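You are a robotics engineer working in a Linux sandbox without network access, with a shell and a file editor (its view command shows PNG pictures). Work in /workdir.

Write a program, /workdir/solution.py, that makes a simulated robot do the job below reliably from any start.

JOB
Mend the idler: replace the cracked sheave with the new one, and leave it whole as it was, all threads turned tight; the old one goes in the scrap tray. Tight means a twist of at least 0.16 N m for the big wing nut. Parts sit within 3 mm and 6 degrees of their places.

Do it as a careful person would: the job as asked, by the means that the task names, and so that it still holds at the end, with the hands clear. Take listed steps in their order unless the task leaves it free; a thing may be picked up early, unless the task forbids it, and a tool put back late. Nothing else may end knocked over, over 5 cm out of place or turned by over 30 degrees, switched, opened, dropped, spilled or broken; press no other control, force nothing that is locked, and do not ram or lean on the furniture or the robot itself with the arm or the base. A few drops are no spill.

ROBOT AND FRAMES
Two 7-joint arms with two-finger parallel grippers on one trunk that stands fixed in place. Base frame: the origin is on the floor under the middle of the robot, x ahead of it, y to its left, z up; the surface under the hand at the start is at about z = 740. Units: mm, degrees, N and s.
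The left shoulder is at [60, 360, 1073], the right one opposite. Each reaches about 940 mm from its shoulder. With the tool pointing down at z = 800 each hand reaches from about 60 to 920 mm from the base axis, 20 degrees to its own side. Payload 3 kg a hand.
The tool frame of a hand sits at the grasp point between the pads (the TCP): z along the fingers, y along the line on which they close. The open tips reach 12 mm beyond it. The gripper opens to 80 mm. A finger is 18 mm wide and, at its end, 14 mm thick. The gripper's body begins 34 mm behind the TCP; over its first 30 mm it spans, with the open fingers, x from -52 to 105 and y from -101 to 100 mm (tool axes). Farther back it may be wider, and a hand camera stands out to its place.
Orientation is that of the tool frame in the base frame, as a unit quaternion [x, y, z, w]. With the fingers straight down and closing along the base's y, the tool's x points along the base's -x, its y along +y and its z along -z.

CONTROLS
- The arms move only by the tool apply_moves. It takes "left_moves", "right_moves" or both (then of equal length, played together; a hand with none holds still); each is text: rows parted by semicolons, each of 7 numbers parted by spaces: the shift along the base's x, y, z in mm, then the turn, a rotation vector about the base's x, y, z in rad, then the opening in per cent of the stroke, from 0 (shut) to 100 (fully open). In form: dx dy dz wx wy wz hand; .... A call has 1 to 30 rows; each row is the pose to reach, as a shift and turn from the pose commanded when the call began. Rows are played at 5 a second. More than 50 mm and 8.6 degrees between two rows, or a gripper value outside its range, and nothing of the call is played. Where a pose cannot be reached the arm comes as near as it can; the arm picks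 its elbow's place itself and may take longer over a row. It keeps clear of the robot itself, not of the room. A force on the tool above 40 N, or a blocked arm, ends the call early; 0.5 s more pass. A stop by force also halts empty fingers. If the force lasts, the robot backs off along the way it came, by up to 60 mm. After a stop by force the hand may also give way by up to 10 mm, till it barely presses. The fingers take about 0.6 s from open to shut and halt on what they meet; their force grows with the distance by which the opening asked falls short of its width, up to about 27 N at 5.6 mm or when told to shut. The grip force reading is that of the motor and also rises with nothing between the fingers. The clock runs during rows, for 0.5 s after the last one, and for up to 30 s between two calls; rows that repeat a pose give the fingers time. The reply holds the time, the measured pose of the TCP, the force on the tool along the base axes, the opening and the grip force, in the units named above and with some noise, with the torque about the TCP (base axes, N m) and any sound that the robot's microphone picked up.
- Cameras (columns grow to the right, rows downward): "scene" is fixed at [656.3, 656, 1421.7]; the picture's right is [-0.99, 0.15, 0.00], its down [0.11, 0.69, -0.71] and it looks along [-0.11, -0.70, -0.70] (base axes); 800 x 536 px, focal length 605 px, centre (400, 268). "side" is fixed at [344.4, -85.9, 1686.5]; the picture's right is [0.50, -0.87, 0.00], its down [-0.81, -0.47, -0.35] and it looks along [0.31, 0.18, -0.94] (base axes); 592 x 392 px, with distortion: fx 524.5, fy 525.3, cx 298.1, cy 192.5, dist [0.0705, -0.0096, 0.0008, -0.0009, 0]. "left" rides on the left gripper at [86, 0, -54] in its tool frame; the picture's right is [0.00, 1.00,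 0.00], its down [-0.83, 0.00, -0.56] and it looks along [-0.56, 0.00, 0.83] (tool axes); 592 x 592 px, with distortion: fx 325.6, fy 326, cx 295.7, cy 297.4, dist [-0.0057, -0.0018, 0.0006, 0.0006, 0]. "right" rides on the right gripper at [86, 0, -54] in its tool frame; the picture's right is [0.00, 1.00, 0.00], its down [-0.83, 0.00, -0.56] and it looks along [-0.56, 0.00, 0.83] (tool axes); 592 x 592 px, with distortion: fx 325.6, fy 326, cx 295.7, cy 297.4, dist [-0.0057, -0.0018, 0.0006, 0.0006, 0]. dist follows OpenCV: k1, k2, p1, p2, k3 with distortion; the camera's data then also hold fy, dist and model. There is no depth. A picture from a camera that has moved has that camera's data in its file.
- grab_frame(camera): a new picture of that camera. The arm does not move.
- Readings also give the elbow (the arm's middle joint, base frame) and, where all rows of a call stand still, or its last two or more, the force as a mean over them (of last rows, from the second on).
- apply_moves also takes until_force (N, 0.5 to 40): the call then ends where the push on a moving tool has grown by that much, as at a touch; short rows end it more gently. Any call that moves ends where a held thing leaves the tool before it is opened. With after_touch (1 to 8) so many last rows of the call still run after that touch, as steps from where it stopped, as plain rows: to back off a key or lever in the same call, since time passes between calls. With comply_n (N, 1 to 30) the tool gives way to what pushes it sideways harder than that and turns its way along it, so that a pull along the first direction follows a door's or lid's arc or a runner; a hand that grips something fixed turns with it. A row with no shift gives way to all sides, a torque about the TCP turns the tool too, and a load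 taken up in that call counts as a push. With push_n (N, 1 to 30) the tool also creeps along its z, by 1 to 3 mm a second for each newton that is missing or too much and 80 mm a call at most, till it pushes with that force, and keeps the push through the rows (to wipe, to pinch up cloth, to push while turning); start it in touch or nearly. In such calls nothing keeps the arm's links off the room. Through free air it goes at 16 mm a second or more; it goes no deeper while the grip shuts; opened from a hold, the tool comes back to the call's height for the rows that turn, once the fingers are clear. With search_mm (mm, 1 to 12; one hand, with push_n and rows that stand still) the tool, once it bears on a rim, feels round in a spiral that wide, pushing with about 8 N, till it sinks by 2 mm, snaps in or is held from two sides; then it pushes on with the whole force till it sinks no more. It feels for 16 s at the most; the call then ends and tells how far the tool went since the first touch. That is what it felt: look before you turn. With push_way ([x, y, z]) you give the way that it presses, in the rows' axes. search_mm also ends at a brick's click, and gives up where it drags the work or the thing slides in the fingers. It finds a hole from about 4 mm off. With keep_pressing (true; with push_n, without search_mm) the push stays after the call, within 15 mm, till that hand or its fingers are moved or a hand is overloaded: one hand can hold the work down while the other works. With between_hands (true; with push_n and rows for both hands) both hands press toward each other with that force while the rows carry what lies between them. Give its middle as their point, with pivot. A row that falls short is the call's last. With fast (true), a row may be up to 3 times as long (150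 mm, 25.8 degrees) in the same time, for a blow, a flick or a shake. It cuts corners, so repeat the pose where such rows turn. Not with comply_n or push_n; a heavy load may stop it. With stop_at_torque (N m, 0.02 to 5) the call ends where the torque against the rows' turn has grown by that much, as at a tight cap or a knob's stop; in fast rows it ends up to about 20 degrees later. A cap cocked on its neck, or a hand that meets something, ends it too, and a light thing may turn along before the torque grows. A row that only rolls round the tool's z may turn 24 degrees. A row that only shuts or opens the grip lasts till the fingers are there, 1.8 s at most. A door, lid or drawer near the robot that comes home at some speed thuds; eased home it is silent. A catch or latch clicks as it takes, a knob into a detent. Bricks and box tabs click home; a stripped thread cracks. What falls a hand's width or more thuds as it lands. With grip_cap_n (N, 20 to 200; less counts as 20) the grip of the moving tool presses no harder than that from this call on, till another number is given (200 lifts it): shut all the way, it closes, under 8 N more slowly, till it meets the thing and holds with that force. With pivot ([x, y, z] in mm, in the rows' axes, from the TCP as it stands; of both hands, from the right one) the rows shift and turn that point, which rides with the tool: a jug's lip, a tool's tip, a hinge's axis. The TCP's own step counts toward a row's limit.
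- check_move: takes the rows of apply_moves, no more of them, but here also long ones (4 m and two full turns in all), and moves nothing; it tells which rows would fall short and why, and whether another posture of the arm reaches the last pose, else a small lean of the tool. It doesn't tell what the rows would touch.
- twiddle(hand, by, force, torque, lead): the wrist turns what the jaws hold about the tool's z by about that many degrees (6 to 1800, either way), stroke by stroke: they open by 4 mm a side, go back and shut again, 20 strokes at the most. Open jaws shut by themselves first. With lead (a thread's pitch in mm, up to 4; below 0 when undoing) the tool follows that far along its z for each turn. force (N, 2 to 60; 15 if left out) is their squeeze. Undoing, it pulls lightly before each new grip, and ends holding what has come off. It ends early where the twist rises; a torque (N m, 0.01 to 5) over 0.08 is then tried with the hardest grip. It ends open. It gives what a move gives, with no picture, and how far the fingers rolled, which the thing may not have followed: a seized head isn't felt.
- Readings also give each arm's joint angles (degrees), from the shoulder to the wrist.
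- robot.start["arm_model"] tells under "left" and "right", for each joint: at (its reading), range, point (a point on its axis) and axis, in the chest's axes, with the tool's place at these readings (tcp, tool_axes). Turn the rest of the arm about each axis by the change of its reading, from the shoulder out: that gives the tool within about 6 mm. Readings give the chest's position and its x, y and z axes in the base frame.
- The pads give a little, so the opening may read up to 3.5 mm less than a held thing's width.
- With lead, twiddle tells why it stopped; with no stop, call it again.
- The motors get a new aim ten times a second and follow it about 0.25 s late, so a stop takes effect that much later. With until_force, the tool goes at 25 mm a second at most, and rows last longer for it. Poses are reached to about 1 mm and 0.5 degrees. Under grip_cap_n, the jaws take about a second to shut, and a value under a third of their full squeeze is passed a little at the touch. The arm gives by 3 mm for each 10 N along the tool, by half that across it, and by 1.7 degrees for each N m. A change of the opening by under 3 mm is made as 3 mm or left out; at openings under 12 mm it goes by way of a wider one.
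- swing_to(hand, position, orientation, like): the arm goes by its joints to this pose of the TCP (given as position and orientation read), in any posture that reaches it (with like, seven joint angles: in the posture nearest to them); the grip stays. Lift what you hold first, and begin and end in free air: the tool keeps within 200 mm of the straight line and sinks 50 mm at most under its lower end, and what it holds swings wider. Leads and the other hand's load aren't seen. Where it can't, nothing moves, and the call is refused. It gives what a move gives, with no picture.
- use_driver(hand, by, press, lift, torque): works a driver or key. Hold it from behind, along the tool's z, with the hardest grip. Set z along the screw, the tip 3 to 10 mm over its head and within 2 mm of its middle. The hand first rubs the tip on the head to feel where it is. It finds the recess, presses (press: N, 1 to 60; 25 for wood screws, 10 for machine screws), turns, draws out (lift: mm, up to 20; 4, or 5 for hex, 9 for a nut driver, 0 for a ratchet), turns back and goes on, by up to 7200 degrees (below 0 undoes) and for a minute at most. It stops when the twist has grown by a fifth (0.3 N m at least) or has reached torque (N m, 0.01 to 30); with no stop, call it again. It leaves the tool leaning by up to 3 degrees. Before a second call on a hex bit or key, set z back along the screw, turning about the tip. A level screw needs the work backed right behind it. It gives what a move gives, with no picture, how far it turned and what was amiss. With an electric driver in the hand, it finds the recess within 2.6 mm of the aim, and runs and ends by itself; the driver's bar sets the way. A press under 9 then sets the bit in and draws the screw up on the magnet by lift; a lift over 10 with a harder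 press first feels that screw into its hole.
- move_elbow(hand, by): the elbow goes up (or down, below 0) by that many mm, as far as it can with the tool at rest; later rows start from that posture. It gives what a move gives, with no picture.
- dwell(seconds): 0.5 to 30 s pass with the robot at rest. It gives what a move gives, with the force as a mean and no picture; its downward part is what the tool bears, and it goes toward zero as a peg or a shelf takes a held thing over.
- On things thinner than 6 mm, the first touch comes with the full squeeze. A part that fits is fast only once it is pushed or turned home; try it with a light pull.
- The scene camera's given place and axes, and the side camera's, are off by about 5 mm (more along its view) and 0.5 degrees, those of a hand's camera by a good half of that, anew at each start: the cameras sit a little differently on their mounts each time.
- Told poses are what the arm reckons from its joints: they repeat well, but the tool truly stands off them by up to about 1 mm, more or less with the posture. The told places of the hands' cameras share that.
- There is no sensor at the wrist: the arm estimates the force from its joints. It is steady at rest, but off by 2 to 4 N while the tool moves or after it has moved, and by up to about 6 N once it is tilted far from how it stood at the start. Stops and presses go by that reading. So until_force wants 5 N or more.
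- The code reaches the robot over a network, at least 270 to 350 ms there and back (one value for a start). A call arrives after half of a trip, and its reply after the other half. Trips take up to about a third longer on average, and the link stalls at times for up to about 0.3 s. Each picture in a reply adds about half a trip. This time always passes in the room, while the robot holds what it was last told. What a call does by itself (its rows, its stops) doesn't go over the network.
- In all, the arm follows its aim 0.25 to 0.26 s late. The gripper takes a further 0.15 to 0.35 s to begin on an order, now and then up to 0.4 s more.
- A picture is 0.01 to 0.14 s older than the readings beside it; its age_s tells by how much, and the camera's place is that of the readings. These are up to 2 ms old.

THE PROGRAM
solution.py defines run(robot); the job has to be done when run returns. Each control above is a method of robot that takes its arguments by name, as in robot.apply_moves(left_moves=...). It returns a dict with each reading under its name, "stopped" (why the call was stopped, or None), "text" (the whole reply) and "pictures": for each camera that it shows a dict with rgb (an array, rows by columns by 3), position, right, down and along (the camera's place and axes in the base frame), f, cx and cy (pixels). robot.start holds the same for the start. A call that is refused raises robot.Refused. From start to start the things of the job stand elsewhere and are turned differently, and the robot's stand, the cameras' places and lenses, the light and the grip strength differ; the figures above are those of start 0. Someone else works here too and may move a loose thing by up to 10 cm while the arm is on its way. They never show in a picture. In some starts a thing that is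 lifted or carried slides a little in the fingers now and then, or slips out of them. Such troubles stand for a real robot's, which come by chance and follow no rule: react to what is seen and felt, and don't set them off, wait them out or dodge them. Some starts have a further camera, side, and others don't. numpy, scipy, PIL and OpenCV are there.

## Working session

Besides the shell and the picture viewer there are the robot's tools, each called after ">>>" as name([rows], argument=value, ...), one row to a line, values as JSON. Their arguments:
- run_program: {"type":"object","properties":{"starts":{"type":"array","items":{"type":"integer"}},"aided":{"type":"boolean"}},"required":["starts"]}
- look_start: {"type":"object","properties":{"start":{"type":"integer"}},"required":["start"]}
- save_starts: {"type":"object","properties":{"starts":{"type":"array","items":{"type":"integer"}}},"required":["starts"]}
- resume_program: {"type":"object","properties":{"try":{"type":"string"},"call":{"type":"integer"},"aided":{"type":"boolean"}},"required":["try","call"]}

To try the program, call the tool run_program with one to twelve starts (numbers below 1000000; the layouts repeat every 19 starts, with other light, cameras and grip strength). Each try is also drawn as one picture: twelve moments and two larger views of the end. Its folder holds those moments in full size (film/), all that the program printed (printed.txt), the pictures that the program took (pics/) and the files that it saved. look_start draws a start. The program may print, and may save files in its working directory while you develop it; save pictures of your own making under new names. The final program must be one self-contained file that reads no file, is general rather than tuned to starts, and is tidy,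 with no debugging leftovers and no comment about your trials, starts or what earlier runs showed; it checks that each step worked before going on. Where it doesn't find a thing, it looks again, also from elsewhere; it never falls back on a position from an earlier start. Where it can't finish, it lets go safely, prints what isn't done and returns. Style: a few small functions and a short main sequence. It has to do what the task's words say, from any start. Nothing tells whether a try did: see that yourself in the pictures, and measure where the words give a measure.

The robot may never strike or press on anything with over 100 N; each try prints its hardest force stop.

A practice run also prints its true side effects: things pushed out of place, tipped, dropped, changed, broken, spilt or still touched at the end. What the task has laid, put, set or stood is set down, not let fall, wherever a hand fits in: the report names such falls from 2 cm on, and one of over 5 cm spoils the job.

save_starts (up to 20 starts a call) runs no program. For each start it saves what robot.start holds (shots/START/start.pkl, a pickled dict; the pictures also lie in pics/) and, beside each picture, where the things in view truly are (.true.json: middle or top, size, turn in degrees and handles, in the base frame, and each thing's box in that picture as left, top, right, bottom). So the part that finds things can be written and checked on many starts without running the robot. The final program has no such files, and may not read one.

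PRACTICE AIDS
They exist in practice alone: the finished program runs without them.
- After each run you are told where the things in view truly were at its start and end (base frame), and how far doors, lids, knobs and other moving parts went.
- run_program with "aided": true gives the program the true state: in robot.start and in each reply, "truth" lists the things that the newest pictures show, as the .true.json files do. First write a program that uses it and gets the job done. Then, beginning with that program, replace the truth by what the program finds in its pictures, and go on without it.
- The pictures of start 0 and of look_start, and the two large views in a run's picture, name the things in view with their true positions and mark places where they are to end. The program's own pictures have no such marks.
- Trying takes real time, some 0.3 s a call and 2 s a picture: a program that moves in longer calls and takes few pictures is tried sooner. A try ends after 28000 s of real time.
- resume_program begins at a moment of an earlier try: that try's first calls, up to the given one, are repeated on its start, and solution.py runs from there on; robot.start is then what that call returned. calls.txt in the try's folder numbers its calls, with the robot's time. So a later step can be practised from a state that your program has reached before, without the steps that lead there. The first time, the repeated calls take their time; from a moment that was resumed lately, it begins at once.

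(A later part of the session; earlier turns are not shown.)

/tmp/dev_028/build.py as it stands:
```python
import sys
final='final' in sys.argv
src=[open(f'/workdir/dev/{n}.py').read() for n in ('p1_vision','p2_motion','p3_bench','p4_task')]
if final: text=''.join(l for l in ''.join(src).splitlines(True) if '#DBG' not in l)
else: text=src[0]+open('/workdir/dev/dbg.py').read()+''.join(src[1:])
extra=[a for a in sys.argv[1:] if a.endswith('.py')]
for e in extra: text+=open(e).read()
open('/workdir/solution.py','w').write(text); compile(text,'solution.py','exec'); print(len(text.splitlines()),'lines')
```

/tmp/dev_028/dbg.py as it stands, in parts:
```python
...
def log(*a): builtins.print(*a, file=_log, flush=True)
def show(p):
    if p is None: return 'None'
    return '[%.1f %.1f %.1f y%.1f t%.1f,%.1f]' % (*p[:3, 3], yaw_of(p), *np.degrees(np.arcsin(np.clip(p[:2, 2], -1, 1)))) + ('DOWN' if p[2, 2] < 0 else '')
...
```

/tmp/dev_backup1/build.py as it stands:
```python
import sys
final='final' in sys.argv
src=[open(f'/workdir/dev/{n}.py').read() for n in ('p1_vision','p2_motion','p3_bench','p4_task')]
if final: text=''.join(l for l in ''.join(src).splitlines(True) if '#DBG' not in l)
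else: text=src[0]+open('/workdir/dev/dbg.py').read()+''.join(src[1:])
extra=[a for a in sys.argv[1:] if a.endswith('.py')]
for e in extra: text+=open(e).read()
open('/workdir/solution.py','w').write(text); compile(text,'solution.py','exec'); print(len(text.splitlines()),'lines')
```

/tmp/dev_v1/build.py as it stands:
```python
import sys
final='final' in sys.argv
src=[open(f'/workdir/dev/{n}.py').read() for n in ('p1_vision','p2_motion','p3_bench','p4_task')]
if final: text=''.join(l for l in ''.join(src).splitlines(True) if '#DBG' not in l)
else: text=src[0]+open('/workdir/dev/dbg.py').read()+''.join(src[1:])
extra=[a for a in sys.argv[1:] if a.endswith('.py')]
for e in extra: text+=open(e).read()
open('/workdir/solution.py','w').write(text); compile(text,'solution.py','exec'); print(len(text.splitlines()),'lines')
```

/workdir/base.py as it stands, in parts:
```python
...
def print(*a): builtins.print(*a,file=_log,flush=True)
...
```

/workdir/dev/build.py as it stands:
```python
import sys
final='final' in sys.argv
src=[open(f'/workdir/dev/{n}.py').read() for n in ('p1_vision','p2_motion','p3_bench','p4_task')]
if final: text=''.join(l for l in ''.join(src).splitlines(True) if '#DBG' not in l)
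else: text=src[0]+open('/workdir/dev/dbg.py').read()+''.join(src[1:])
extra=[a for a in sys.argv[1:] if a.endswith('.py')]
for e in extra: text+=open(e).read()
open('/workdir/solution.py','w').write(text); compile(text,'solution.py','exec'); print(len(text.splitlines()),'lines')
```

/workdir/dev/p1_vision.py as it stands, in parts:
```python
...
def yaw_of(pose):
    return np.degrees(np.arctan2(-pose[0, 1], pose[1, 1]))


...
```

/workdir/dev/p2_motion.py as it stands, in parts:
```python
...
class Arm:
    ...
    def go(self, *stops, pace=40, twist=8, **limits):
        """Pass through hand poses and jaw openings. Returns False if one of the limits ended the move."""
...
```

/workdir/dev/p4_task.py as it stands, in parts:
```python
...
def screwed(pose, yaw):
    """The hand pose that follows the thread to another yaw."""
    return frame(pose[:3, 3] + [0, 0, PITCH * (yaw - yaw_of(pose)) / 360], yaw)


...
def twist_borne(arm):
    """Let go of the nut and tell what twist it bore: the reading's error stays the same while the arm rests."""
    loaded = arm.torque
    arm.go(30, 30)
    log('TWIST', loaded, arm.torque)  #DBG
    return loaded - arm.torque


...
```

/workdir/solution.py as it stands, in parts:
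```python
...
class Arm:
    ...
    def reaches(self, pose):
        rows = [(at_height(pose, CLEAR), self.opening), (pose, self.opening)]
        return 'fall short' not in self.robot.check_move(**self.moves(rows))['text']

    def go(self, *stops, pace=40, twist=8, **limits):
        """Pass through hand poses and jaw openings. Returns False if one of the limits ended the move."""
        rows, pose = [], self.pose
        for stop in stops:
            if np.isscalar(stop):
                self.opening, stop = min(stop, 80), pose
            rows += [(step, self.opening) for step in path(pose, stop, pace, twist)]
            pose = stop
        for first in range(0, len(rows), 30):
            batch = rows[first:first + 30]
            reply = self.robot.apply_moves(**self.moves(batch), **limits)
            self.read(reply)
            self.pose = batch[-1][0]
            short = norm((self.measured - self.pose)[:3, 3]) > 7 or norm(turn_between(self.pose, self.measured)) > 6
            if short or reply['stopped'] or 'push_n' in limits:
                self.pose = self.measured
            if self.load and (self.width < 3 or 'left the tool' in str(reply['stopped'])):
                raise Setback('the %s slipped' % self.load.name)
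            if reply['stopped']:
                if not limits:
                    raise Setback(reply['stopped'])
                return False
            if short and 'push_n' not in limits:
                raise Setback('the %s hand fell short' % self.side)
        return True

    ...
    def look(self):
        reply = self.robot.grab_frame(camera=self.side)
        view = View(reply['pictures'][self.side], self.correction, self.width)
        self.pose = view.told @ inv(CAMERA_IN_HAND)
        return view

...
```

View /workdir/runs/046_start69/film.png

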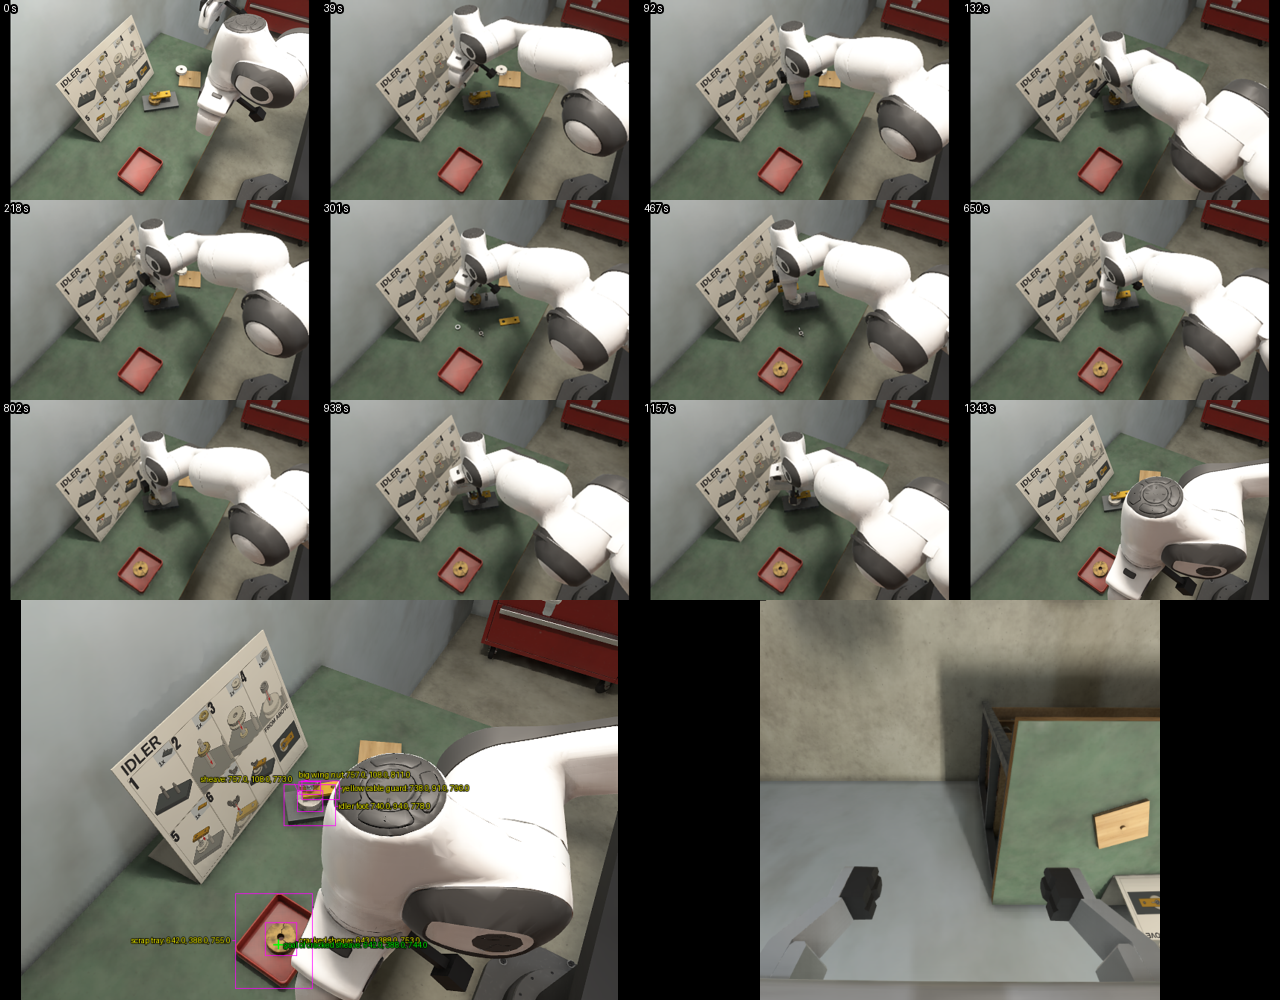

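```bash
cd /workdir; python3 - <<'EOF'
rows=[l.split() for l in open('runs/046_start69/calls.txt')]
t=[float(r[1]) for r in rows]
print(' '.join('%s%.1f'%('[%d]'%(i+1) if (i+1)%20==0 else '',t[i]-t[i-1]) for i in range(267,684)))
EOF
cat > dev/x14.py <<'EOF'

# practice only: small steps on a gripped nut, with the readings
def run(robot):
    arm = Arm(robot, 'left'); arm.opening = 0
    log('start', show(arm.pose), arm.width, arm.torque, arm.force)
    for k in range(12):
        arm.go(0, screwed(arm.pose, yaw_of(arm.pose) - 2), 0, 0)
    twist_borne(arm)
EOF
python3 dev/build.py dev/x14.py
```

```text
0.4 1.6 2.5 1.9 2.3 4.4 3.3 4.4 2.4 4.7 2.4 4.7 [280]2.5 4.3 2.5 4.4 3.2 4.9 2.4 4.9 4.0 1.7 1.6 1.7 1.7 1.7 1.7 1.7 1.6 1.7 1.7 1.6 [300]1.7 1.7 1.7 1.7 1.7 1.9 1.6 2.1 1.7 1.7 1.5 2.0 1.8 2.0 1.7 1.7 1.7 1.7 1.7 2.0 [320]1.6 1.9 1.6 1.8 1.6 1.7 1.7 1.6 1.7 1.7 1.7 1.7 1.7 1.7 1.7 1.6 1.7 1.7 1.7 1.6 [340]1.7 1.7 1.7 2.0 1.7 1.6 1.7 1.8 1.7 1.7 1.7 1.6 1.7 1.7 1.7 1.6 1.7 1.7 2.2 1.6 [360]1.7 2.1 1.7 2.0 1.7 2.1 1.7 1.7 1.7 2.1 1.6 2.1 1.7 1.6 1.7 1.7 1.7 1.7 2.4 1.7 [380]1.7 1.7 2.2 2.1 1.5 4.5 1.7 1.8 2.2 1.6 2.1 1.7 1.6 1.7 1.7 1.7 1.7 1.7 1.6 1.7 [400]1.8 2.0 1.7 1.7 1.7 1.7 1.5 2.1 1.6 2.1 1.6 2.1 1.7 2.1 1.7 1.7 2.0 1.7 2.2 1.5 [420]2.0 1.7 1.7 2.2 1.7 2.1 1.6 1.7 1.7 1.7 1.7 1.7 1.5 1.9 1.7 1.6 2.1 1.7 1.9 1.7 [440]1.6 1.7 1.7 2.0 1.8 2.0 1.5 2.1 1.7 2.0 1.7 1.9 1.4 2.3 1.7 2.1 1.6 2.2 1.7 1.9 [460]1.7 1.7 1.6 2.1 1.7 1.6 1.7 2.2 1.7 2.1 1.7 1.7 1.6 1.8 2.2 1.5 2.1 1.7 1.6 1.5 [480]2.1 1.8 2.3 1.7 1.6 1.7 2.1 1.7 2.0 1.7 1.7 1.7 1.7 1.6 1.8 1.7 1.8 1.6 1.7 1.7 [500]1.7 1.7 1.7 1.6 1.7 1.7 1.6 1.8 1.6 4.3 1.7 1.6 1.8 1.6 1.7 1.7 1.7 1.7 1.6 1.7 [520]1.7 1.6 1.7 1.7 1.7 1.7 2.1 1.6 2.0 1.7 2.2 1.5 2.1 1.7 1.5 2.1 1.5 2.1 1.6 2.2 [540]1.7 1.6 1.7 1.7 2.0 1.7 2.1 1.8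 1.6 2.1 1.7 1.7 1.7 1.7 1.7 1.7 1.6 1.7 1.7 1.7 [560]1.6 1.7 1.7 1.7 1.8 1.7 2.2 1.7 1.7 1.6 1.7 1.9 1.7 2.0 1.5 2.0 1.7 1.7 1.7 1.6 [580]1.7 1.7 1.6 1.8 1.8 1.6 1.7 2.2 1.5 2.1 1.6 2.1 1.7 2.1 1.6 1.7 1.7 1.7 1.6 1.7 [600]1.9 1.6 2.1 1.7 1.5 2.1 1.7 1.6 1.7 1.7 1.7 1.6 1.7 1.7 1.5 2.0 1.7 2.1 1.7 2.1 [620]1.6 1.7 1.7 1.7 4.9 1.7 1.7 1.6 1.5 2.0 1.9 2.1 1.7 2.1 1.7 1.9 1.6 2.1 1.5 2.1 [640]1.6 1.9 1.6 2.0 1.7 1.8 1.7 1.7 2.0 1.7 1.9 1.6 2.1 1.7 2.1 1.5 2.1 1.6 2.2 1.5 [660]2.1 1.7 1.7 2.0 1.7 1.7 1.7 2.1 1.5 2.1 1.5 2.0 1.7 2.1 1.5 2.0 1.8 2.1 1.7 2.1 [680]1.7 2.0 1.3 0.4 1.6
1219 lines
```

>>> resume_program(try="046_start69", call=420, aided=true)

```text
start 69: the program ran to its end; ended at 874 s after 13 calls; force stops 0; side effects: none; picture: runs/047_start69/film.png
truly, at the start (base frame, mm): idler foot middle [740.0, 93.0, 778.0], turned -139.0 degrees; sheave middle [746.0, -114.0, 759.0], turned -13.0 degrees; idler spacer middle [757.0, 108.0, 787.0], turned -139.0 degrees; yellow cable guard middle [738.0, 91.0, 796.0], turned -139.0 degrees; big wing nut middle [757.0, 108.0, 811.0], turned -139.0 degrees; cracked sheave middle [757.0, 108.0, 773.0], turned -139.0 degrees; scrap tray top [642.0, 388.0, 744.0], turned -93.0 degrees; sheave board middle [690.0, -96.0, 748.0], turned -66.0 degrees; scrap tray middle [642.0, 388.0, 755.0], turned -93.0 degrees; idler leaflet middle [915.0, 169.0, 885.0], turned -88.0 degrees
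truly, at the end (base frame, mm): idler foot middle [740.0, 94.0, 778.0], turned -139.0 degrees; sheave middle [757.0, 108.0, 773.0], turned -13.0 degrees; idler spacer middle [756.0, 108.0, 787.0], turned -138.0 degrees; yellow cable guard middle [738.0, 91.0, 796.0], turned -139.0 degrees; big wing nut middle [756.0, 108.0, 812.0], turned -4.0 degrees; cracked sheave middle [643.0, 388.0, 753.0], turned -142.0 degrees; scrap tray top [642.0, 388.0, 744.0], turned -93.0 degrees; idler leaflet middle [915.0, 169.0, 885.0], turned -88.0 degrees; sheave board middle [690.0, -96.0, 748.0], turned -66.0 degrees; scrap tray middle [642.0, 388.0, 755.0], turned -93.0 degrees
```

```bash
cd /workdir; cut -c1-200 runs/047_start69/log.txt; cp /tmp/sol_046.py solution.py; echo restored; for f in runs/040_start*/log.txt; do awk '/== tighten/{p=1} p&&/^  go/&&!/stop_at|until/{for(i=1;i<=NF;i++) if($i=="Mz") printf "%s ", $(i+1)} /TWIST/{printf "|T %s %s| ", $2,$3} /== check/{p=0} END{print ""}' $f | cut -c1-700; done
```

```text
start [756.1 108.1 817.0 y20.7 t-0.2,-0.0] 17.0 0.25 [-1.6, 0.4, 0.4]
  go l t854 [756.1 108.1 817.0 y18.7 t0.0,0.0] -> [756.2 108.1 817.0 y18.4 t0.3,0.1] w 17.0 E [ 360  305 1191] F [0.3, -0.2, 0.0] Mz 0.28  
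  go l t855 [756.1 108.1 817.0 y16.7 t0.0,0.0] -> [756.2 108.1 817.0 y16.4 t0.2,0.0] w 17.0 E [ 359  306 1191] F [-1.2, -1.4, 0.0] Mz 0.18  
  go l t857 [756.1 108.1 817.0 y14.7 t0.0,0.0] -> [756.2 108.1 817.0 y14.8 t0.2,0.0] w 17.0 E [ 360  306 1190] F [-0.1, 1.4, 1.0] Mz 0.21  
  go l t859 [756.1 108.1 817.0 y12.7 t0.0,0.0] -> [756.2 108.1 817.0 y12.7 t0.2,0.0] w 17.0 E [ 359  307 1189] F [-1.6, 0.0, -0.3] Mz 0.22  
  go l t860 [756.1 108.1 817.0 y10.7 t0.0,0.0] -> [756.2 108.1 816.9 y10.4 t0.2,0.0] w 17.0 E [ 360  308 1190] F [-0.4, -0.2, 0.5] Mz 0.14  
  go l t862 [756.1 108.1 817.0 y8.7 t0.0,0.0] -> [756.2 108.2 816.9 y8.7 t0.2,0.0] w 17.0 E [ 361  307 1190] F [0.4, 0.1, 0.6] Mz 0.2  
  go l t864 [756.1 108.1 817.0 y6.7 t0.0,0.0] -> [756.2 108.2 816.9 y6.5 t0.2,0.0] w 17.0 E [ 361  308 1189] F [-0.4, 0.6, 1.0] Mz 0.26  
  go l t866 [756.1 108.1 816.9 y4.7 t0.0,0.0] -> [756.2 108.2 816.9 y4.7 t0.2,0.0] w 17.0 E [ 361  308 1189] F [0.8, 0.5, 0.9] Mz 0.26  
  go l t867 [756.1 108.1 816.9 y2.7 t0.0,0.0] -> [756.2 108.2 816.9 y2.7 t0.2,0.0] w 17.0 E [ 360  309 1189] F [1.2, 0.9, 0.2] Mz 0.22  
  go l t869 [756.1 108.1 816.9 y0.7 t0.0,0.0] -> [756.2 108.2 816.9 y0.6 t0.2,0.0] w 17.0 E [ 361  311 1188] F [0.4, 0.1, -0.6] Mz 0.25  
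  go l t870 [756.1 108.1 816.9 y-1.3 t0.0,0.0] -> [756.2 108.2 816.9 y-1.4 t0.2,-0.0] w 17.0 E [ 362  311 1188] F [0.7, 1.3, 0.5] Mz 0.11  
  go l t872 [756.1 108.1 816.9 y-3.3 t0.0,0.0] -> [756.2 108.2 816.9 y-3.4 t0.2,-0.0] w 17.0 E [ 361  312 1188] F [-0.6, 0.4, -1.2] Mz 0.08  
  go l t874 [756.1 108.1 816.9 y-3.3 t0.0,0.0] -> [756.2 108.2 816.9 y-3.4 t0.3,-0.0] w 30.3 E [ 361  312 1188] F [-0.7, 0.5, -1.3] Mz 0.08  
TWIST 0.08 0.08
restored
0.03 0.13 0.11 0.22 0.3 -0.02 0.1 0.12 0.0 0.07 0.09 0.16 0.0 0.09 -0.01 0.14 0.11 0.14 0.02 0.18 0.14 0.06 0.0 0.12 0.06 0.01 0.25 0.08 0.16 0.12 0.22 0.22 0.01 0.09 0.29 0.06 0.18 0.05 0.19 0.22 0.05 0.04 0.12 0.02 -0.01 0.01 -0.07 0.29 0.19 0.29 0.27 0.19 0.3 0.23 0.21 0.2 0.16 0.14 0.28 0.15 0.22 0.19 0.25 0.37 0.05 |T 0.37 0.05| 0.65 0.36 |T 0.65 0.36| 0.33 0.0 |T 0.33 0.0| 0.27 0.68 0.05 |T 0.68 0.05| -0.01 0.12 0.18 
0.03 -0.05 0.28 0.1 0.01 0.06 0.13 0.21 0.19 0.18 0.22 0.15 0.13 0.06 0.11 -0.09 0.41 0.2 |T 0.41 0.2| 0.33 0.08 |T 0.33 0.08| 0.31 0.09 |T 0.31 0.09| 0.14 0.17 0.24 0.16 0.2 0.21 0.22 0.19 0.18 0.24 0.39 0.09 |T 0.39 0.09| 0.35 0.07 |T 0.35 0.07| 0.31 0.04 |T 0.31 0.04| 0.18 0.25 0.21 0.29 0.24 0.39 0.14 |T 0.39 0.14| 0.41 0.18 |T 0.41 0.18| 0.38 0.16 |T 0.38 0.16| 0.29 0.51 0.17 |T 0.51 0.17| 0.73 0.1 |T 0.73 0.1| 0.01 0.08 -0.02 
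-0.1 -0.03 -0.02 0.05 0.16 -0.07 -0.02 -0.02 -0.04 -0.05 0.01 -0.05 0.0 -0.05 -0.01 -0.05 -0.1 0.25 0.25 0.26 0.32 -0.01 |T 0.32 -0.01| 0.73 -0.05 |T 0.73 -0.05| -0.12 -0.03 0.05 0.19 
0.1 0.11 0.17 0.06 0.03 0.09 0.12 0.08 0.15 0.07 -0.12 0.06 0.18 0.14 0.03 0.05 0.08 0.1 0.07 0.0 -0.03 0.02 -0.01 -0.06 -0.04 0.06 -0.02 0.04 0.08 0.3 0.29 0.43 -0.19 |T 0.43 -0.19| -0.12 -0.09 0.05 
0.09 0.05 0.18 0.1 0.17 -0.05 0.17 -0.01 0.06 0.3 0.03 0.09 0.05 0.07 0.04 0.17 0.19 0.15 0.37 0.23 |T 0.37 0.23| 0.24 0.15 0.16 0.18 0.26 0.07 0.21 0.16 0.09 0.08 0.26 0.19 0.41 0.07 |T 0.41 0.07| 0.25 0.38 0.12 |T 0.38 0.12| 0.55 0.09 |T 0.55 0.09| 0.16 0.09 0.0 
0.11 0.13 0.16 0.11 0.16 0.03 0.14 0.11 0.04 -0.15 -0.13 0.22 -0.14 0.13 0.09 0.03 0.06 0.09 0.14 0.07 0.06 0.0 -0.01 -0.07 -0.06 0.22 0.21 0.13 0.13 0.22 0.2 0.16 0.17 0.16 0.13 0.18 0.21 0.2 0.2 0.19 0.15 0.05 0.02 -0.01 0.02 0.01 0.03 0.19 -0.02 0.05 0.38 0.2 |T 0.38 0.2| 0.33 0.16 |T 0.33 0.16| 0.39 0.14 |T 0.39 0.14| 0.4 0.13 |T 0.4 0.13| 0.45 0.18 |T 0.45 0.18| 0.56 0.27 |T 0.56 0.27| 0.52 0.2 |T 0.52 0.2| 0.45 0.17 |T 0.45 0.17| 0.37 0.12 |T 0.37 0.12| 0.35 0.11 |T 0.35 0.11| 0.41 0.17 |T 0.41 0.17| 0.43 0.16 |T 0.43 0.16| 0.39 0.18 |T 0.39 0.18| 0.38 0.17 |T 0.38 0.17| 0.37 0.2 |T 0.37 0.2| 0.3 0.47 0.05 |T 0.47 0.05| 0.06 0.25 0.03 
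-0.09 -0.01 0.02 0.08 0.0 0.01 -0.03 0.04 -0.03 -0.05 -0.04 0.02 -0.01 -0.06 -0.05 -0.06 0.12 0.14 0.15 0.15 0.1 0.1 0.15 0.08 0.06 0.11 0.1 0.07 0.13 0.23 0.27 0.59 0.03 |T 0.59 0.03| 0.03 -0.17 -0.1 0.06 
-0.2 -0.11 -0.09 -0.08 -0.04 -0.11 -0.14 -0.09 -0.06 -0.01 -0.1 -0.11 -0.14 -0.17 -0.16 -0.06 0.19 0.17 -0.02 0.0 0.02 -0.04 -0.13 -0.13 0.54 -0.07 |T 0.54 -0.07| -0.13 -0.15 -0.19 
```

```bash
cd /workdir; python3 dev/build.py final; cmp solution.py runs/046_start69/solution.py && echo 'identical to the version tried'; grep -n '#' solution.py | grep -v -- '-----' | cut -c1-150
```

```text
1169 lines
identical to the version tried
127:    middle: tuple        # the middle of its body
128:    size: float          # about how wide it looks
129:    colour: tuple        # log red and log blue against the table's green, and the spread of each
130:    period: int          # the turn after which it looks the same; 0 if it is round
131:    rests: tuple = ()    # the pitches and rolls, other than upright, at which it can lie on a level top
132:    seat: float = 0.0    # the height of its underside above the table when it is fitted
133:    grip: float = 0.0    # the TCP's height above its underside when it is held
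134:    width: float = 0.0   # across the jaws
366:        if part is NUT:  # its barrel fits at any spin and either way up
376:CLEAR = 862.0  # TCP height at which a carried part passes over everything
377:REACH = 775.0  # from the shoulder, level
409:        self.sweep = np.array([-90, 90]) - 20 * self.sign  # yaws for work on the stud
410:        self.yaws = np.array([-115, 115]) - 35 * self.sign  # yaws the wrist can take
414:        self.load = self.held = None  # the part being carried, and its pose in the hand
537:        self.stack = [OLD, SPACER, GUARD, NUT]  # what is on the stud
538:        self.fallen = set()  # the parts that fell and have not been set down since
539:        self.tries = 0  # the grips tried since a part was last moved
540:        self.drags = []  # where each drag began, and its way
646:SURE = {FOOT: 0.42, TRAY: 0.6, OLD: 0.52, NEW: 0.52, SPACER: 0.52, GUARD: 0.55, NUT: 0.37}  # scores in a search
647:AS_EXPECTED = 0.26  # the score that confirms a thing where it should be
657:        if part in (NUT, SPACER):  # too small to know by shape from afar, so what lies by itself comes first
683:        if not big and score < SURE[part] + (0 if part is NUT else 0.2):  # it may lean on something
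803:    if part is NUT:  # by the tips of its wings, with the fingertips down on what it lies on
904:    backward = part is NUT and arm.held[0, 2] > 0  # then it is turned about, to be gripped from its other side
938:        if any(arm.lower(at_height(arm.pose, home - 2)) < 5 for _ in range(2)):  # a stop may be a false alarm
948:TWIST = 0.4  # N m: well over the 0.16 that counts as tight, and under what turns the loose foot
```

>>> run_program(starts=[81,82,83,84,85,86,87,4242,31337,271828,555555,808080])

```text
start 81: the program ran to its end; ended at 1724 s after 865 calls; force stops 0; side effects: none; picture: runs/048_start81/film.png
truly, at the start (base frame, mm): idler foot middle [714.0, -15.0, 778.0], turned -116.0 degrees; sheave middle [679.0, -205.0, 759.0], turned 81.0 degrees; idler spacer middle [723.0, 5.0, 787.0], turned -116.0 degrees; yellow cable guard middle [712.0, -18.0, 796.0], turned -116.0 degrees; big wing nut middle [723.0, 5.0, 811.0], turned -116.0 degrees; cracked sheave middle [723.0, 5.0, 773.0], turned -116.0 degrees; scrap tray top [650.0, 255.0, 744.0], turned -90.0 degrees; scrap tray middle [650.0, 255.0, 755.0], turned -90.0 degrees; idler leaflet middle [874.0, 29.0, 885.0], turned -91.0 degrees; sheave board middle [709.0, -189.0, 748.0], turned -69.0 degrees
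truly, at the end (base frame, mm): idler foot middle [713.0, -15.0, 778.0], turned -116.0 degrees; sheave middle [723.0, 5.0, 773.0], turned 80.0 degrees; yellow cable guard middle [712.0, -18.0, 796.0], turned -116.0 degrees; big wing nut middle [722.0, 5.0, 811.0], turned -135.0 degrees; cracked sheave middle [649.0, 255.0, 753.0], turned -111.0 degrees; scrap tray top [650.0, 255.0, 744.0], turned -90.0 degrees; scrap tray middle [650.0, 255.0, 755.0], turned -90.0 degrees; duster middle [724.0, 629.0, 760.0], its own corners [[654.0, 543.0, 741.0], [752.0, 586.0, 741.0], [819.0, 748.0, 758.0], [701.0, 562.0, 798.0]], 27% lying open; sheave board middle [709.0, -189.0, 748.0], turned -69.0 degrees
The wing nut bears a twist of 0.60 N m.
The idler is mended.

start 82: the program ran to its end; ended at 800 s after 330 calls; force stops 0; side effects: none; picture: runs/048_start82/film.png
truly, at the start (base frame, mm): idler foot middle [681.0, -16.0, 778.0], turned -119.0 degrees; sheave middle [615.0, -168.0, 749.0], turned -35.0 degrees; idler spacer middle [692.0, 3.0, 787.0], turned -119.0 degrees; yellow cable guard middle [680.0, -18.0, 796.0], turned -119.0 degrees; big wing nut middle [692.0, 3.0, 811.0], turned -119.0 degrees; cracked sheave middle [692.0, 3.0, 773.0], turned -119.0 degrees; scrap tray top [650.0, 255.0, 744.0], turned -90.0 degrees; scrap tray middle [650.0, 255.0, 755.0], turned -90.0 degrees; sheave board middle [704.0, -184.0, 748.0], turned -71.0 degrees
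truly, at the end (base frame, mm): idler foot middle [681.0, -15.0, 778.0], turned -119.0 degrees; sheave middle [692.0, 4.0, 773.0], turned -34.0 degrees; yellow cable guard middle [679.0, -18.0, 796.0], turned -119.0 degrees; big wing nut middle [691.0, 4.0, 811.0], turned -109.0 degrees; cracked sheave middle [650.0, 255.0, 753.0], turned -119.0 degrees; scrap tray top [650.0, 255.0, 744.0], turned -90.0 degrees; scrap tray middle [650.0, 255.0, 755.0], turned -90.0 degrees; duster middle [724.0, 629.0, 760.0], its own corners [[654.0, 543.0, 741.0], [752.0, 586.0, 741.0], [819.0, 748.0, 758.0], [701.0, 562.0, 798.0]], 27% lying open; sheave board middle [704.0, -184.0, 748.0], turned -71.0 degrees
unscrew the wing nut: the wing nut slipped; trying again
The wing nut bears a twist of 0.65 N m.
The idler is mended.

start 83: the program ran to its end; ended at 693 s after 308 calls; force stops 0; side effects: none; picture: runs/048_start83/film.png
truly, at the start (base frame, mm): idler foot middle [582.0, -34.0, 778.0], turned -102.0 degrees; sheave middle [670.0, -166.0, 759.0], turned 23.0 degrees; yellow cable guard middle [581.0, -37.0, 796.0], turned -102.0 degrees; big wing nut middle [586.0, -13.0, 811.0], turned -102.0 degrees; cracked sheave middle [586.0, -13.0, 773.0], turned -102.0 degrees; scrap tray top [598.0, 231.0, 744.0], turned -92.0 degrees; scrap tray middle [598.0, 231.0, 755.0], turned -92.0 degrees; sheave board middle [702.0, -190.0, 748.0], turned -80.0 degrees; idler leaflet middle [871.0, 14.0, 885.0], turned -90.0 degrees
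truly, at the end (base frame, mm): idler foot middle [582.0, -34.0, 778.0], turned -101.0 degrees; sheave middle [586.0, -13.0, 773.0], turned 33.0 degrees; yellow cable guard middle [581.0, -38.0, 796.0], turned -102.0 degrees; big wing nut middle [586.0, -13.0, 811.0], turned -95.0 degrees; cracked sheave middle [596.0, 231.0, 753.0], turned -124.0 degrees; scrap tray top [598.0, 231.0, 744.0], turned -92.0 degrees; scrap tray middle [598.0, 231.0, 755.0], turned -92.0 degrees; duster middle [724.0, 579.0, 760.0], its own corners [[654.0, 493.0, 741.0], [752.0, 536.0, 741.0], [819.0, 698.0, 758.0], [701.0, 512.0, 798.0]], 27% lying open; sheave board middle [702.0, -190.0, 748.0], turned -80.0 degrees
The wing nut bears a twist of 0.72 N m.
The idler is mended.

start 84: the program ran to its end; ended at 749 s after 303 calls; force stops 0; side effects: none; picture: runs/048_start84/film.png
truly, at the start (base frame, mm): idler foot middle [666.0, 36.0, 778.0], turned -102.0 degrees; sheave middle [713.0, -141.0, 759.0], turned -16.0 degrees; idler spacer middle [670.0, 57.0, 787.0], turned -102.0 degrees; yellow cable guard middle [665.0, 33.0, 796.0], turned -102.0 degrees; big wing nut middle [670.0, 57.0, 811.0], turned -102.0 degrees; cracked sheave middle [670.0, 57.0, 773.0], turned -102.0 degrees; scrap tray top [700.0, 305.0, 744.0], turned -90.0 degrees; sheave board middle [669.0, -127.0, 748.0], turned -79.0 degrees; scrap tray middle [700.0, 305.0, 755.0], turned -90.0 degrees; idler leaflet middle [916.0, 43.0, 885.0], turned -87.0 degrees
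truly, at the end (base frame, mm): idler foot middle [665.0, 37.0, 778.0], turned -102.0 degrees; sheave middle [670.0, 58.0, 773.0], turned -7.0 degrees; idler spacer middle [670.0, 58.0, 787.0], turned -85.0 degrees; yellow cable guard middle [665.0, 33.0, 796.0], turned -102.0 degrees; big wing nut middle [670.0, 58.0, 811.0], turned 44.0 degrees; cracked sheave middle [699.0, 305.0, 753.0], turned -111.0 degrees; scrap tray top [700.0, 305.0, 744.0], turned -90.0 degrees; scrap tray middle [700.0, 305.0, 755.0], turned -90.0 degrees
truly, parts that move: brown box right back ear turns from 90 (shut) to 0 (open) degrees: 0 at the start, 0 to 0 on the way, 0 at the end; brown box back wall turns from 90 (shut) to 0 (open) degrees: -0 at the start, -0 to -0 on the way, -0 at the end; brown box right lid wing turns from 90 (shut) to 0 (open) degrees: 0 at the start, 0 to 0 on the way, 0 at the end; brown box right side turns from 90 (shut) to 0 (open) degrees: 0 at the start, 0 to 0 on the way, 0 at the end
The wing nut bears a twist of 0.72 N m.
The idler is mended.

start 85: the program ran to its end; ended at 728 s after 314 calls; force stops 0; side effects: none; picture: runs/048_start85/film.png
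truly, at the start (base frame, mm): idler foot middle [638.0, 85.0, 778.0], turned -50.0 degrees; sheave middle [713.0, -101.0, 757.0], turned 64.0 degrees; idler spacer middle [624.0, 102.0, 787.0], turned -50.0 degrees; yellow cable guard middle [640.0, 83.0, 796.0], turned -50.0 degrees; big wing nut middle [624.0, 102.0, 811.0], turned -50.0 degrees; cracked sheave middle [624.0, 102.0, 773.0], turned -50.0 degrees; scrap tray top [700.0, 355.0, 744.0], turned -90.0 degrees; scrap tray middle [700.0, 355.0, 755.0], turned -90.0 degrees; sheave board middle [769.0, -113.0, 748.0], turned -92.0 degrees; idler leaflet middle [918.0, 253.0, 885.0], turned -90.0 degrees
truly, at the end (base frame, mm): idler foot middle [638.0, 86.0, 778.0], turned -51.0 degrees; sheave middle [624.0, 103.0, 773.0], turned 62.0 degrees; yellow cable guard middle [640.0, 85.0, 796.0], turned -50.0 degrees; big wing nut middle [624.0, 103.0, 811.0], turned 44.0 degrees; cracked sheave middle [699.0, 356.0, 753.0], turned -50.0 degrees; scrap tray top [700.0, 355.0, 744.0], turned -90.0 degrees; scrap tray middle [700.0, 355.0, 755.0], turned -90.0 degrees
The wing nut bears a twist of 0.93 N m.
The idler is mended.

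start 86: the program ran to its end; ended at 706 s after 315 calls; force stops 0; side effects: none; picture: runs/048_start86/film.png
truly, at the start (base frame, mm): idler foot middle [749.0, 75.0, 778.0], turned -127.0 degrees; sheave middle [691.0, -136.0, 759.0], turned -124.0 degrees; idler spacer middle [762.0, 93.0, 787.0], turned -127.0 degrees; yellow cable guard middle [747.0, 73.0, 796.0], turned -127.0 degrees; big wing nut middle [762.0, 93.0, 811.0], turned -127.0 degrees; cracked sheave middle [762.0, 93.0, 773.0], turned -127.0 degrees; scrap tray top [700.0, 305.0, 744.0], turned -90.0 degrees; scrap tray middle [700.0, 305.0, 755.0], turned -90.0 degrees; sheave board middle [680.0, -178.0, 748.0], turned -53.0 degrees; idler leaflet middle [916.0, 71.0, 885.0], turned -89.0 degrees
truly, at the end (base frame, mm): idler foot middle [749.0, 75.0, 778.0], turned -127.0 degrees; sheave middle [762.0, 93.0, 773.0], turned -125.0 degrees; yellow cable guard middle [748.0, 73.0, 796.0], turned -127.0 degrees; big wing nut middle [762.0, 93.0, 811.0], turned -136.0 degrees; cracked sheave middle [699.0, 304.0, 753.0], turned -126.0 degrees; scrap tray top [700.0, 305.0, 744.0], turned -90.0 degrees; scrap tray middle [700.0, 305.0, 755.0], turned -90.0 degrees; sheave board middle [680.0, -178.0, 748.0], turned -53.0 degrees
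The wing nut bears a twist of 0.55 N m.
The idler is mended.

start 87: the program ran to its end; ended at 745 s after 336 calls; force stops 1, the hardest at 40 N; side effects: none; picture: runs/048_start87/film.png
truly, at the start (base frame, mm): idler foot middle [591.0, -40.0, 778.0], turned -128.0 degrees; sheave middle [663.0, -181.0, 749.0], turned 63.0 degrees; idler spacer middle [605.0, -23.0, 787.0], turned -128.0 degrees; yellow cable guard middle [589.0, -43.0, 796.0], turned -128.0 degrees; big wing nut middle [605.0, -23.0, 811.0], turned -128.0 degrees; cracked sheave middle [605.0, -23.0, 773.0], turned -128.0 degrees; scrap tray top [700.0, 205.0, 744.0], turned -90.0 degrees; scrap tray middle [700.0, 205.0, 755.0], turned -90.0 degrees; sheave board middle [705.0, -260.0, 748.0], turned -88.0 degrees
truly, at the end (base frame, mm): idler foot middle [591.0, -40.0, 778.0], turned -129.0 degrees; sheave middle [604.0, -24.0, 773.0], turned 104.0 degrees; yellow cable guard middle [589.0, -43.0, 796.0], turned -129.0 degrees; big wing nut middle [605.0, -23.0, 811.0], turned -96.0 degrees; cracked sheave middle [700.0, 204.0, 753.0], turned -129.0 degrees; scrap tray top [700.0, 205.0, 744.0], turned -90.0 degrees; sheave board middle [708.0, -260.0, 748.0], turned -90.0 degrees; scrap tray middle [700.0, 205.0, 755.0], turned -90.0 degrees; duster middle [774.0, 579.0, 760.0], its own corners [[704.0, 493.0, 741.0], [802.0, 536.0, 741.0], [869.0, 698.0, 758.0], [751.0, 512.0, 798.0]], 27% lying open
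scrap the cracked sheave: the cracked sheave slipped; trying again
fit the new sheave: the new sheave slipped; trying again
The wing nut bears a twist of 0.74 N m.
The idler is mended.

start 4242: the program ran to its end; ended at 767 s after 316 calls; force stops 0; side effects: none; picture: runs/048_start4242/film.png
truly, at the start (base frame, mm): idler foot middle [714.0, -15.0, 778.0], turned -116.0 degrees; sheave middle [679.0, -205.0, 759.0], turned 81.0 degrees; idler spacer middle [723.0, 5.0, 787.0], turned -116.0 degrees; yellow cable guard middle [712.0, -18.0, 796.0], turned -116.0 degrees; big wing nut middle [723.0, 5.0, 811.0], turned -116.0 degrees; cracked sheave middle [723.0, 5.0, 773.0], turned -116.0 degrees; scrap tray top [650.0, 255.0, 744.0], turned -90.0 degrees; sheave board middle [709.0, -189.0, 748.0], turned -69.0 degrees; scrap tray middle [650.0, 255.0, 755.0], turned -90.0 degrees
truly, at the end (base frame, mm): idler foot middle [714.0, -15.0, 778.0], turned -116.0 degrees; sheave middle [724.0, 5.0, 773.0], turned 80.0 degrees; yellow cable guard middle [714.0, -17.0, 796.0], turned -116.0 degrees; big wing nut middle [724.0, 5.0, 811.0], turned -136.0 degrees; cracked sheave middle [650.0, 255.0, 753.0], turned -116.0 degrees; scrap tray top [650.0, 255.0, 744.0], turned -90.0 degrees; scrap tray middle [650.0, 255.0, 755.0], turned -90.0 degrees; duster middle [724.0, 629.0, 760.0], its own corners [[654.0, 543.0, 741.0], [752.0, 586.0, 741.0], [819.0, 748.0, 758.0], [701.0, 562.0, 798.0]], 27% lying open; sheave board middle [709.0, -189.0, 748.0], turned -69.0 degrees
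truly, parts that move: brown box right front ear turns from 90 (shut) to 0 (open) degrees: -0 at the start, -0 to -0 on the way, -0 at the end; brown box right back ear turns from 90 (shut) to 0 (open) degrees: 0 at the start, 0 to 0 on the way, 0 at the end; brown box right side turns from 90 (shut) to 0 (open) degrees: 0 at the start, 0 to 0 on the way, 0 at the end; brown box right lid wing turns from 90 (shut) to 0 (open) degrees: 0 at the start, 0 to 0 on the way, 0 at the end
The wing nut bears a twist of 0.67 N m.
The idler is mended.

start 31337: the program ran to its end; ended at 726 s after 314 calls; force stops 0; side effects: none; picture: runs/048_start31337/film.png
truly, at the start (base frame, mm): idler foot middle [681.0, -16.0, 778.0], turned -119.0 degrees; sheave middle [615.0, -168.0, 749.0], turned -35.0 degrees; idler spacer middle [692.0, 3.0, 787.0], turned -119.0 degrees; yellow cable guard middle [680.0, -18.0, 796.0], turned -119.0 degrees; big wing nut middle [692.0, 3.0, 811.0], turned -119.0 degrees; cracked sheave middle [692.0, 3.0, 773.0], turned -119.0 degrees; scrap tray top [650.0, 255.0, 744.0], turned -90.0 degrees; scrap tray middle [650.0, 255.0, 755.0], turned -90.0 degrees; sheave board middle [704.0, -184.0, 748.0], turned -71.0 degrees; idler leaflet middle [862.0, -9.0, 885.0], turned -88.0 degrees
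truly, at the end (base frame, mm): idler foot middle [681.0, -16.0, 778.0], turned -119.0 degrees; sheave middle [692.0, 4.0, 773.0], turned -36.0 degrees; yellow cable guard middle [680.0, -19.0, 796.0], turned -119.0 degrees; big wing nut middle [692.0, 4.0, 811.0], turned -131.0 degrees; cracked sheave middle [650.0, 256.0, 753.0], turned -123.0 degrees; scrap tray top [650.0, 255.0, 744.0], turned -90.0 degrees; scrap tray middle [650.0, 255.0, 755.0], turned -90.0 degrees; duster middle [724.0, 629.0, 760.0], its own corners [[654.0, 543.0, 741.0], [752.0, 586.0, 741.0], [819.0, 748.0, 758.0], [701.0, 562.0, 798.0]], 27% lying open; sheave board middle [704.0, -184.0, 748.0], turned -71.0 degrees
The wing nut bears a twist of 0.78 N m.
The idler is mended.

start 271828: the program ran to its end; ended at 733 s after 315 calls; force stops 0; side effects: none; picture: runs/048_start271828/film.png
truly, at the start (base frame, mm): idler foot middle [710.0, 15.0, 778.0], turned -103.0 degrees; sheave middle [689.0, -229.0, 749.0], turned -65.0 degrees; idler spacer middle [715.0, 37.0, 787.0], turned -103.0 degrees; yellow cable guard middle [710.0, 12.0, 796.0], turned -103.0 degrees; big wing nut middle [715.0, 37.0, 811.0], turned -103.0 degrees; cracked sheave middle [715.0, 37.0, 773.0], turned -103.0 degrees; scrap tray top [650.0, 255.0, 744.0], turned -90.0 degrees; scrap tray middle [650.0, 255.0, 755.0], turned -90.0 degrees; sheave board middle [660.0, -153.0, 748.0], turned -70.0 degrees; idler leaflet middle [865.0, 64.0, 885.0], turned -89.0 degrees; duster middle [724.0, 629.0, 760.0], its own corners [[654.0, 543.0, 741.0], [752.0, 586.0, 741.0], [819.0, 748.0, 758.0], [701.0, 562.0, 798.0]], 27% lying open
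truly, at the end (base frame, mm): idler foot middle [710.0, 15.0, 778.0], turned -103.0 degrees; sheave middle [715.0, 37.0, 773.0], turned -3.0 degrees; yellow cable guard middle [710.0, 13.0, 796.0], turned -103.0 degrees; big wing nut middle [715.0, 37.0, 811.0], turned 44.0 degrees; cracked sheave middle [648.0, 254.0, 753.0], turned -113.0 degrees; scrap tray top [650.0, 255.0, 744.0], turned -90.0 degrees; scrap tray middle [650.0, 255.0, 755.0], turned -90.0 degrees; duster middle [724.0, 629.0, 760.0], its own corners [[654.0, 543.0, 741.0], [752.0, 586.0, 741.0], [819.0, 748.0, 758.0], [701.0, 562.0, 798.0]], 27% lying open; sheave board middle [660.0, -153.0, 748.0], turned -70.0 degrees
The wing nut bears a twist of 0.74 N m.
The idler is mended.

start 555555: the program ran to its end; ended at 740 s after 304 calls; force stops 0; side effects: none; picture: runs/048_start555555/film.png
truly, at the start (base frame, mm): idler foot middle [710.0, 15.0, 778.0], turned -103.0 degrees; sheave middle [689.0, -229.0, 749.0], turned -65.0 degrees; idler spacer middle [715.0, 37.0, 787.0], turned -103.0 degrees; yellow cable guard middle [710.0, 12.0, 796.0], turned -103.0 degrees; big wing nut middle [715.0, 37.0, 811.0], turned -103.0 degrees; cracked sheave middle [715.0, 37.0, 773.0], turned -103.0 degrees; scrap tray top [650.0, 255.0, 744.0], turned -90.0 degrees; sheave board middle [660.0, -153.0, 748.0], turned -70.0 degrees; scrap tray middle [650.0, 255.0, 755.0], turned -90.0 degrees; idler leaflet middle [865.0, 64.0, 885.0], turned -89.0 degrees
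truly, at the end (base frame, mm): idler foot middle [710.0, 15.0, 778.0], turned -103.0 degrees; sheave middle [716.0, 36.0, 773.0], turned -5.0 degrees; yellow cable guard middle [710.0, 12.0, 796.0], turned -103.0 degrees; big wing nut middle [715.0, 36.0, 811.0], turned 48.0 degrees; cracked sheave middle [649.0, 255.0, 753.0], turned -114.0 degrees; scrap tray top [650.0, 255.0, 744.0], turned -90.0 degrees; scrap tray middle [650.0, 255.0, 755.0], turned -90.0 degrees; duster middle [724.0, 629.0, 760.0], its own corners [[654.0, 543.0, 741.0], [752.0, 586.0, 741.0], [819.0, 748.0, 758.0], [701.0, 562.0, 798.0]], 27% lying open; sheave board middle [660.0, -153.0, 748.0], turned -70.0 degrees
The wing nut bears a twist of 0.66 N m.
The idler is mended.

start 808080: the program ran to its end; ended at 847 s after 365 calls; force stops 0; side effects: none; picture: runs/048_start808080/film.png
truly, at the start (base frame, mm): idler foot middle [749.0, 75.0, 778.0], turned -127.0 degrees; sheave middle [691.0, -136.0, 759.0], turned -124.0 degrees; idler spacer middle [762.0, 93.0, 787.0], turned -127.0 degrees; yellow cable guard middle [747.0, 73.0, 796.0], turned -127.0 degrees; big wing nut middle [762.0, 93.0, 811.0], turned -127.0 degrees; cracked sheave middle [762.0, 93.0, 773.0], turned -127.0 degrees; scrap tray top [700.0, 305.0, 744.0], turned -90.0 degrees; sheave board middle [680.0, -178.0, 748.0], turned -53.0 degrees; scrap tray middle [700.0, 305.0, 755.0], turned -90.0 degrees; idler leaflet middle [916.0, 71.0, 885.0], turned -89.0 degrees
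truly, at the end (base frame, mm): idler foot middle [749.0, 75.0, 778.0], turned -127.0 degrees; sheave middle [762.0, 92.0, 773.0], turned -129.0 degrees; yellow cable guard middle [747.0, 72.0, 796.0], turned -127.0 degrees; big wing nut middle [762.0, 93.0, 811.0], turned 45.0 degrees; cracked sheave middle [699.0, 306.0, 753.0], turned -127.0 degrees; scrap tray top [700.0, 305.0, 744.0], turned -90.0 degrees; scrap tray middle [700.0, 305.0, 755.0], turned -90.0 degrees; sheave board middle [680.0, -178.0, 748.0], turned -53.0 degrees
The wing nut bears a twist of 0.73 N m.
The idler is mended.
```

```bash
cd /workdir; cmp solution.py runs/048_start87/solution.py && echo 'final file = tried file'; for s in 81 87; do echo "start $s"; python3 - <<EOF
rows=[l.split() for l in open('runs/048_start$s/calls.txt')]
out=[];run=[]
for r in rows:
    if r[3]=='apply_moves': run.append(r)
    else:
        if len(run)>9: out.append('moves %s-%s (%s-%s s)'%(run[0][0],run[-1][0],run[0][1],run[-1][1]))
        run=[]
print(out, [' '.join(r) for r in rows if len(r)>4][:5])
EOF
done; echo; echo "tries with slips:"; grep -c slipped runs/046_*/printed.txt runs/048_*/printed.txt | grep -v ':0'; echo 'not where it was:'; grep -c 'not where' runs/046_*/printed.txt runs/048_*/printed.txt | grep -v ':0'; cat runs/046_*/printed.txt runs/048_*/printed.txt | grep -o 'twist of [0-9.]*' | sort | sed -n '1p;$p'; ls runs/048_start87/pics | grep png | tr '\n' ' '; sed -n '110,215p' runs/048_start87/calls.txt | sed 's/apply_moves/m/;s/grab_frame/PIC/;s/check_move/c/;s/ s / /' | tr '\n' ';'
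```

```text
final file = tried file
start 81
['moves 44-80 (99.3-213.7 s)', 'moves 252-852 (532.9-1700.0 s)'] []
start 87
['moves 44-78 (93.7-199.2 s)', 'moves 280-323 (566.7-718.2 s)'] []

tries with slips:
runs/046_start70/printed.txt:2
runs/046_start73/printed.txt:3
runs/046_start76/printed.txt:2
runs/048_start82/printed.txt:1
runs/048_start87/printed.txt:2
not where it was:
runs/046_start70/printed.txt:1
runs/046_start71/printed.txt:1
runs/046_start75/printed.txt:1
runs/046_start76/printed.txt:1
twist of 0.42
twist of 0.93
000_left.png 000_right.png 000_scene.png 000_side.png 002_left.png 006_right.png 010_left.png 012_left.png 015_left.png 018_right.png 021_right.png 024_right.png 028_left.png 031_left.png 033_left.png 036_left.png 040_right.png 043_right.png 045_right.png 048_right.png 050_right.png 053_right.png 056_right.png 110_right.png 112_right.png 116_right.png 127_right.png 129_right.png 133_right.png 145_left.png 148_left.png 150_left.png 152_left.png 156_left.png 164_left.png 166_left.png 169_left.png 171_left.png 174_left.png 181_left.png 187_left.png 190_left.png 192_left.png 194_left.png 196_left.png 199_right.png 202_right.png 204_right.png 207_right.png 216_right.png 218_right.png 221_right.png 228_right.png 230_right.png 236_right.png 238_right.png 240_right.png 242_right.png 246_right.png 253_right.png 255_right.png 261_right.png 263_right.png 266_left.png 268_left.png 272_left.png 278_left.png 280_left.png 287_right.png 289_right.png 291_right.png 293_right.png 296_right.png 303_right.png 305_right.png 314_right.png 316_right.png 319_right.png 321_right.png 323_right.png 372_right.png 374_right.png 378_left.png 380_left.png 382_left.png 384_left.png 110 260.5 m;111 263.3 m;112 265.3 m;113 269.0 m;114 272.5 m;115 272.8 PIC;116 274.3 m;117 274.6 PIC;118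 278.7 m;119 279.0 PIC;120 281.3 m;121 281.5 PIC;122 285.8 c;123 288.9 m;124 289.2 PIC;125 290.9 m;126 293.3 m;127 295.2 m;128 296.9 m;129 298.3 m;130 300.1 m;131 302.1 m;132 302.4 PIC;133 304.1 m;134 304.4 PIC;135 308.7 m;136 309.0 PIC;137 310.5 m;138 310.8 PIC;139 314.8 c;140 317.0 m;141 317.3 PIC;142 318.7 m;143 321.1 m;144 323.2 m;145 325.4 m;146 327.7 m;147 327.9 PIC;148 328.5 c;149 330.7 m;150 333.6 m;151 335.8 m;152 337.8 m;153 338.1 PIC;154 339.5 m;155 339.8 PIC;156 342.9 m;157 343.2 PIC;158 344.9 m;159 345.2 PIC;160 349.6 m;161 349.9 PIC;162 352.4 m;163 354.7 m;164 355.0 PIC;165 357.9 m;166 358.2 PIC;167 359.9 m;168 360.2 PIC;169 362.2 c;170 365.8 m;171 366.1 PIC;172 367.5 m;173 369.9 m;174 371.9 m;175 373.5 m;176 374.9 m;177 376.7 m;178 378.3 m;179 378.6 PIC;180 380.2 m;181 380.5 PIC;182 382.5 c;183 385.7 m;184 386.0 PIC;185 387.4 m;186 389.8 m;187 391.9 m;188 393.9 m;189 394.2 c;190 396.0 m;191 396.3 PIC;192 398.1 m;193 398.4 PIC;194 399.7 m;195 404.7 m;196 406.7 m;197 407.9 m;198 408.2 PIC;199 409.9 m;200 410.2 PIC;201 416.1 m;202 416.4 PIC;203 418.6 m;204 418.9 PIC;205 421.0 c;206 425.3 m;207 425.6 PIC;208 427.1 m;209 429.5 m;210 430.9 m;211 432.9 m;212 433.2 c;213 435.8 m;214 436.1 PIC;215 438.8 m;
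```

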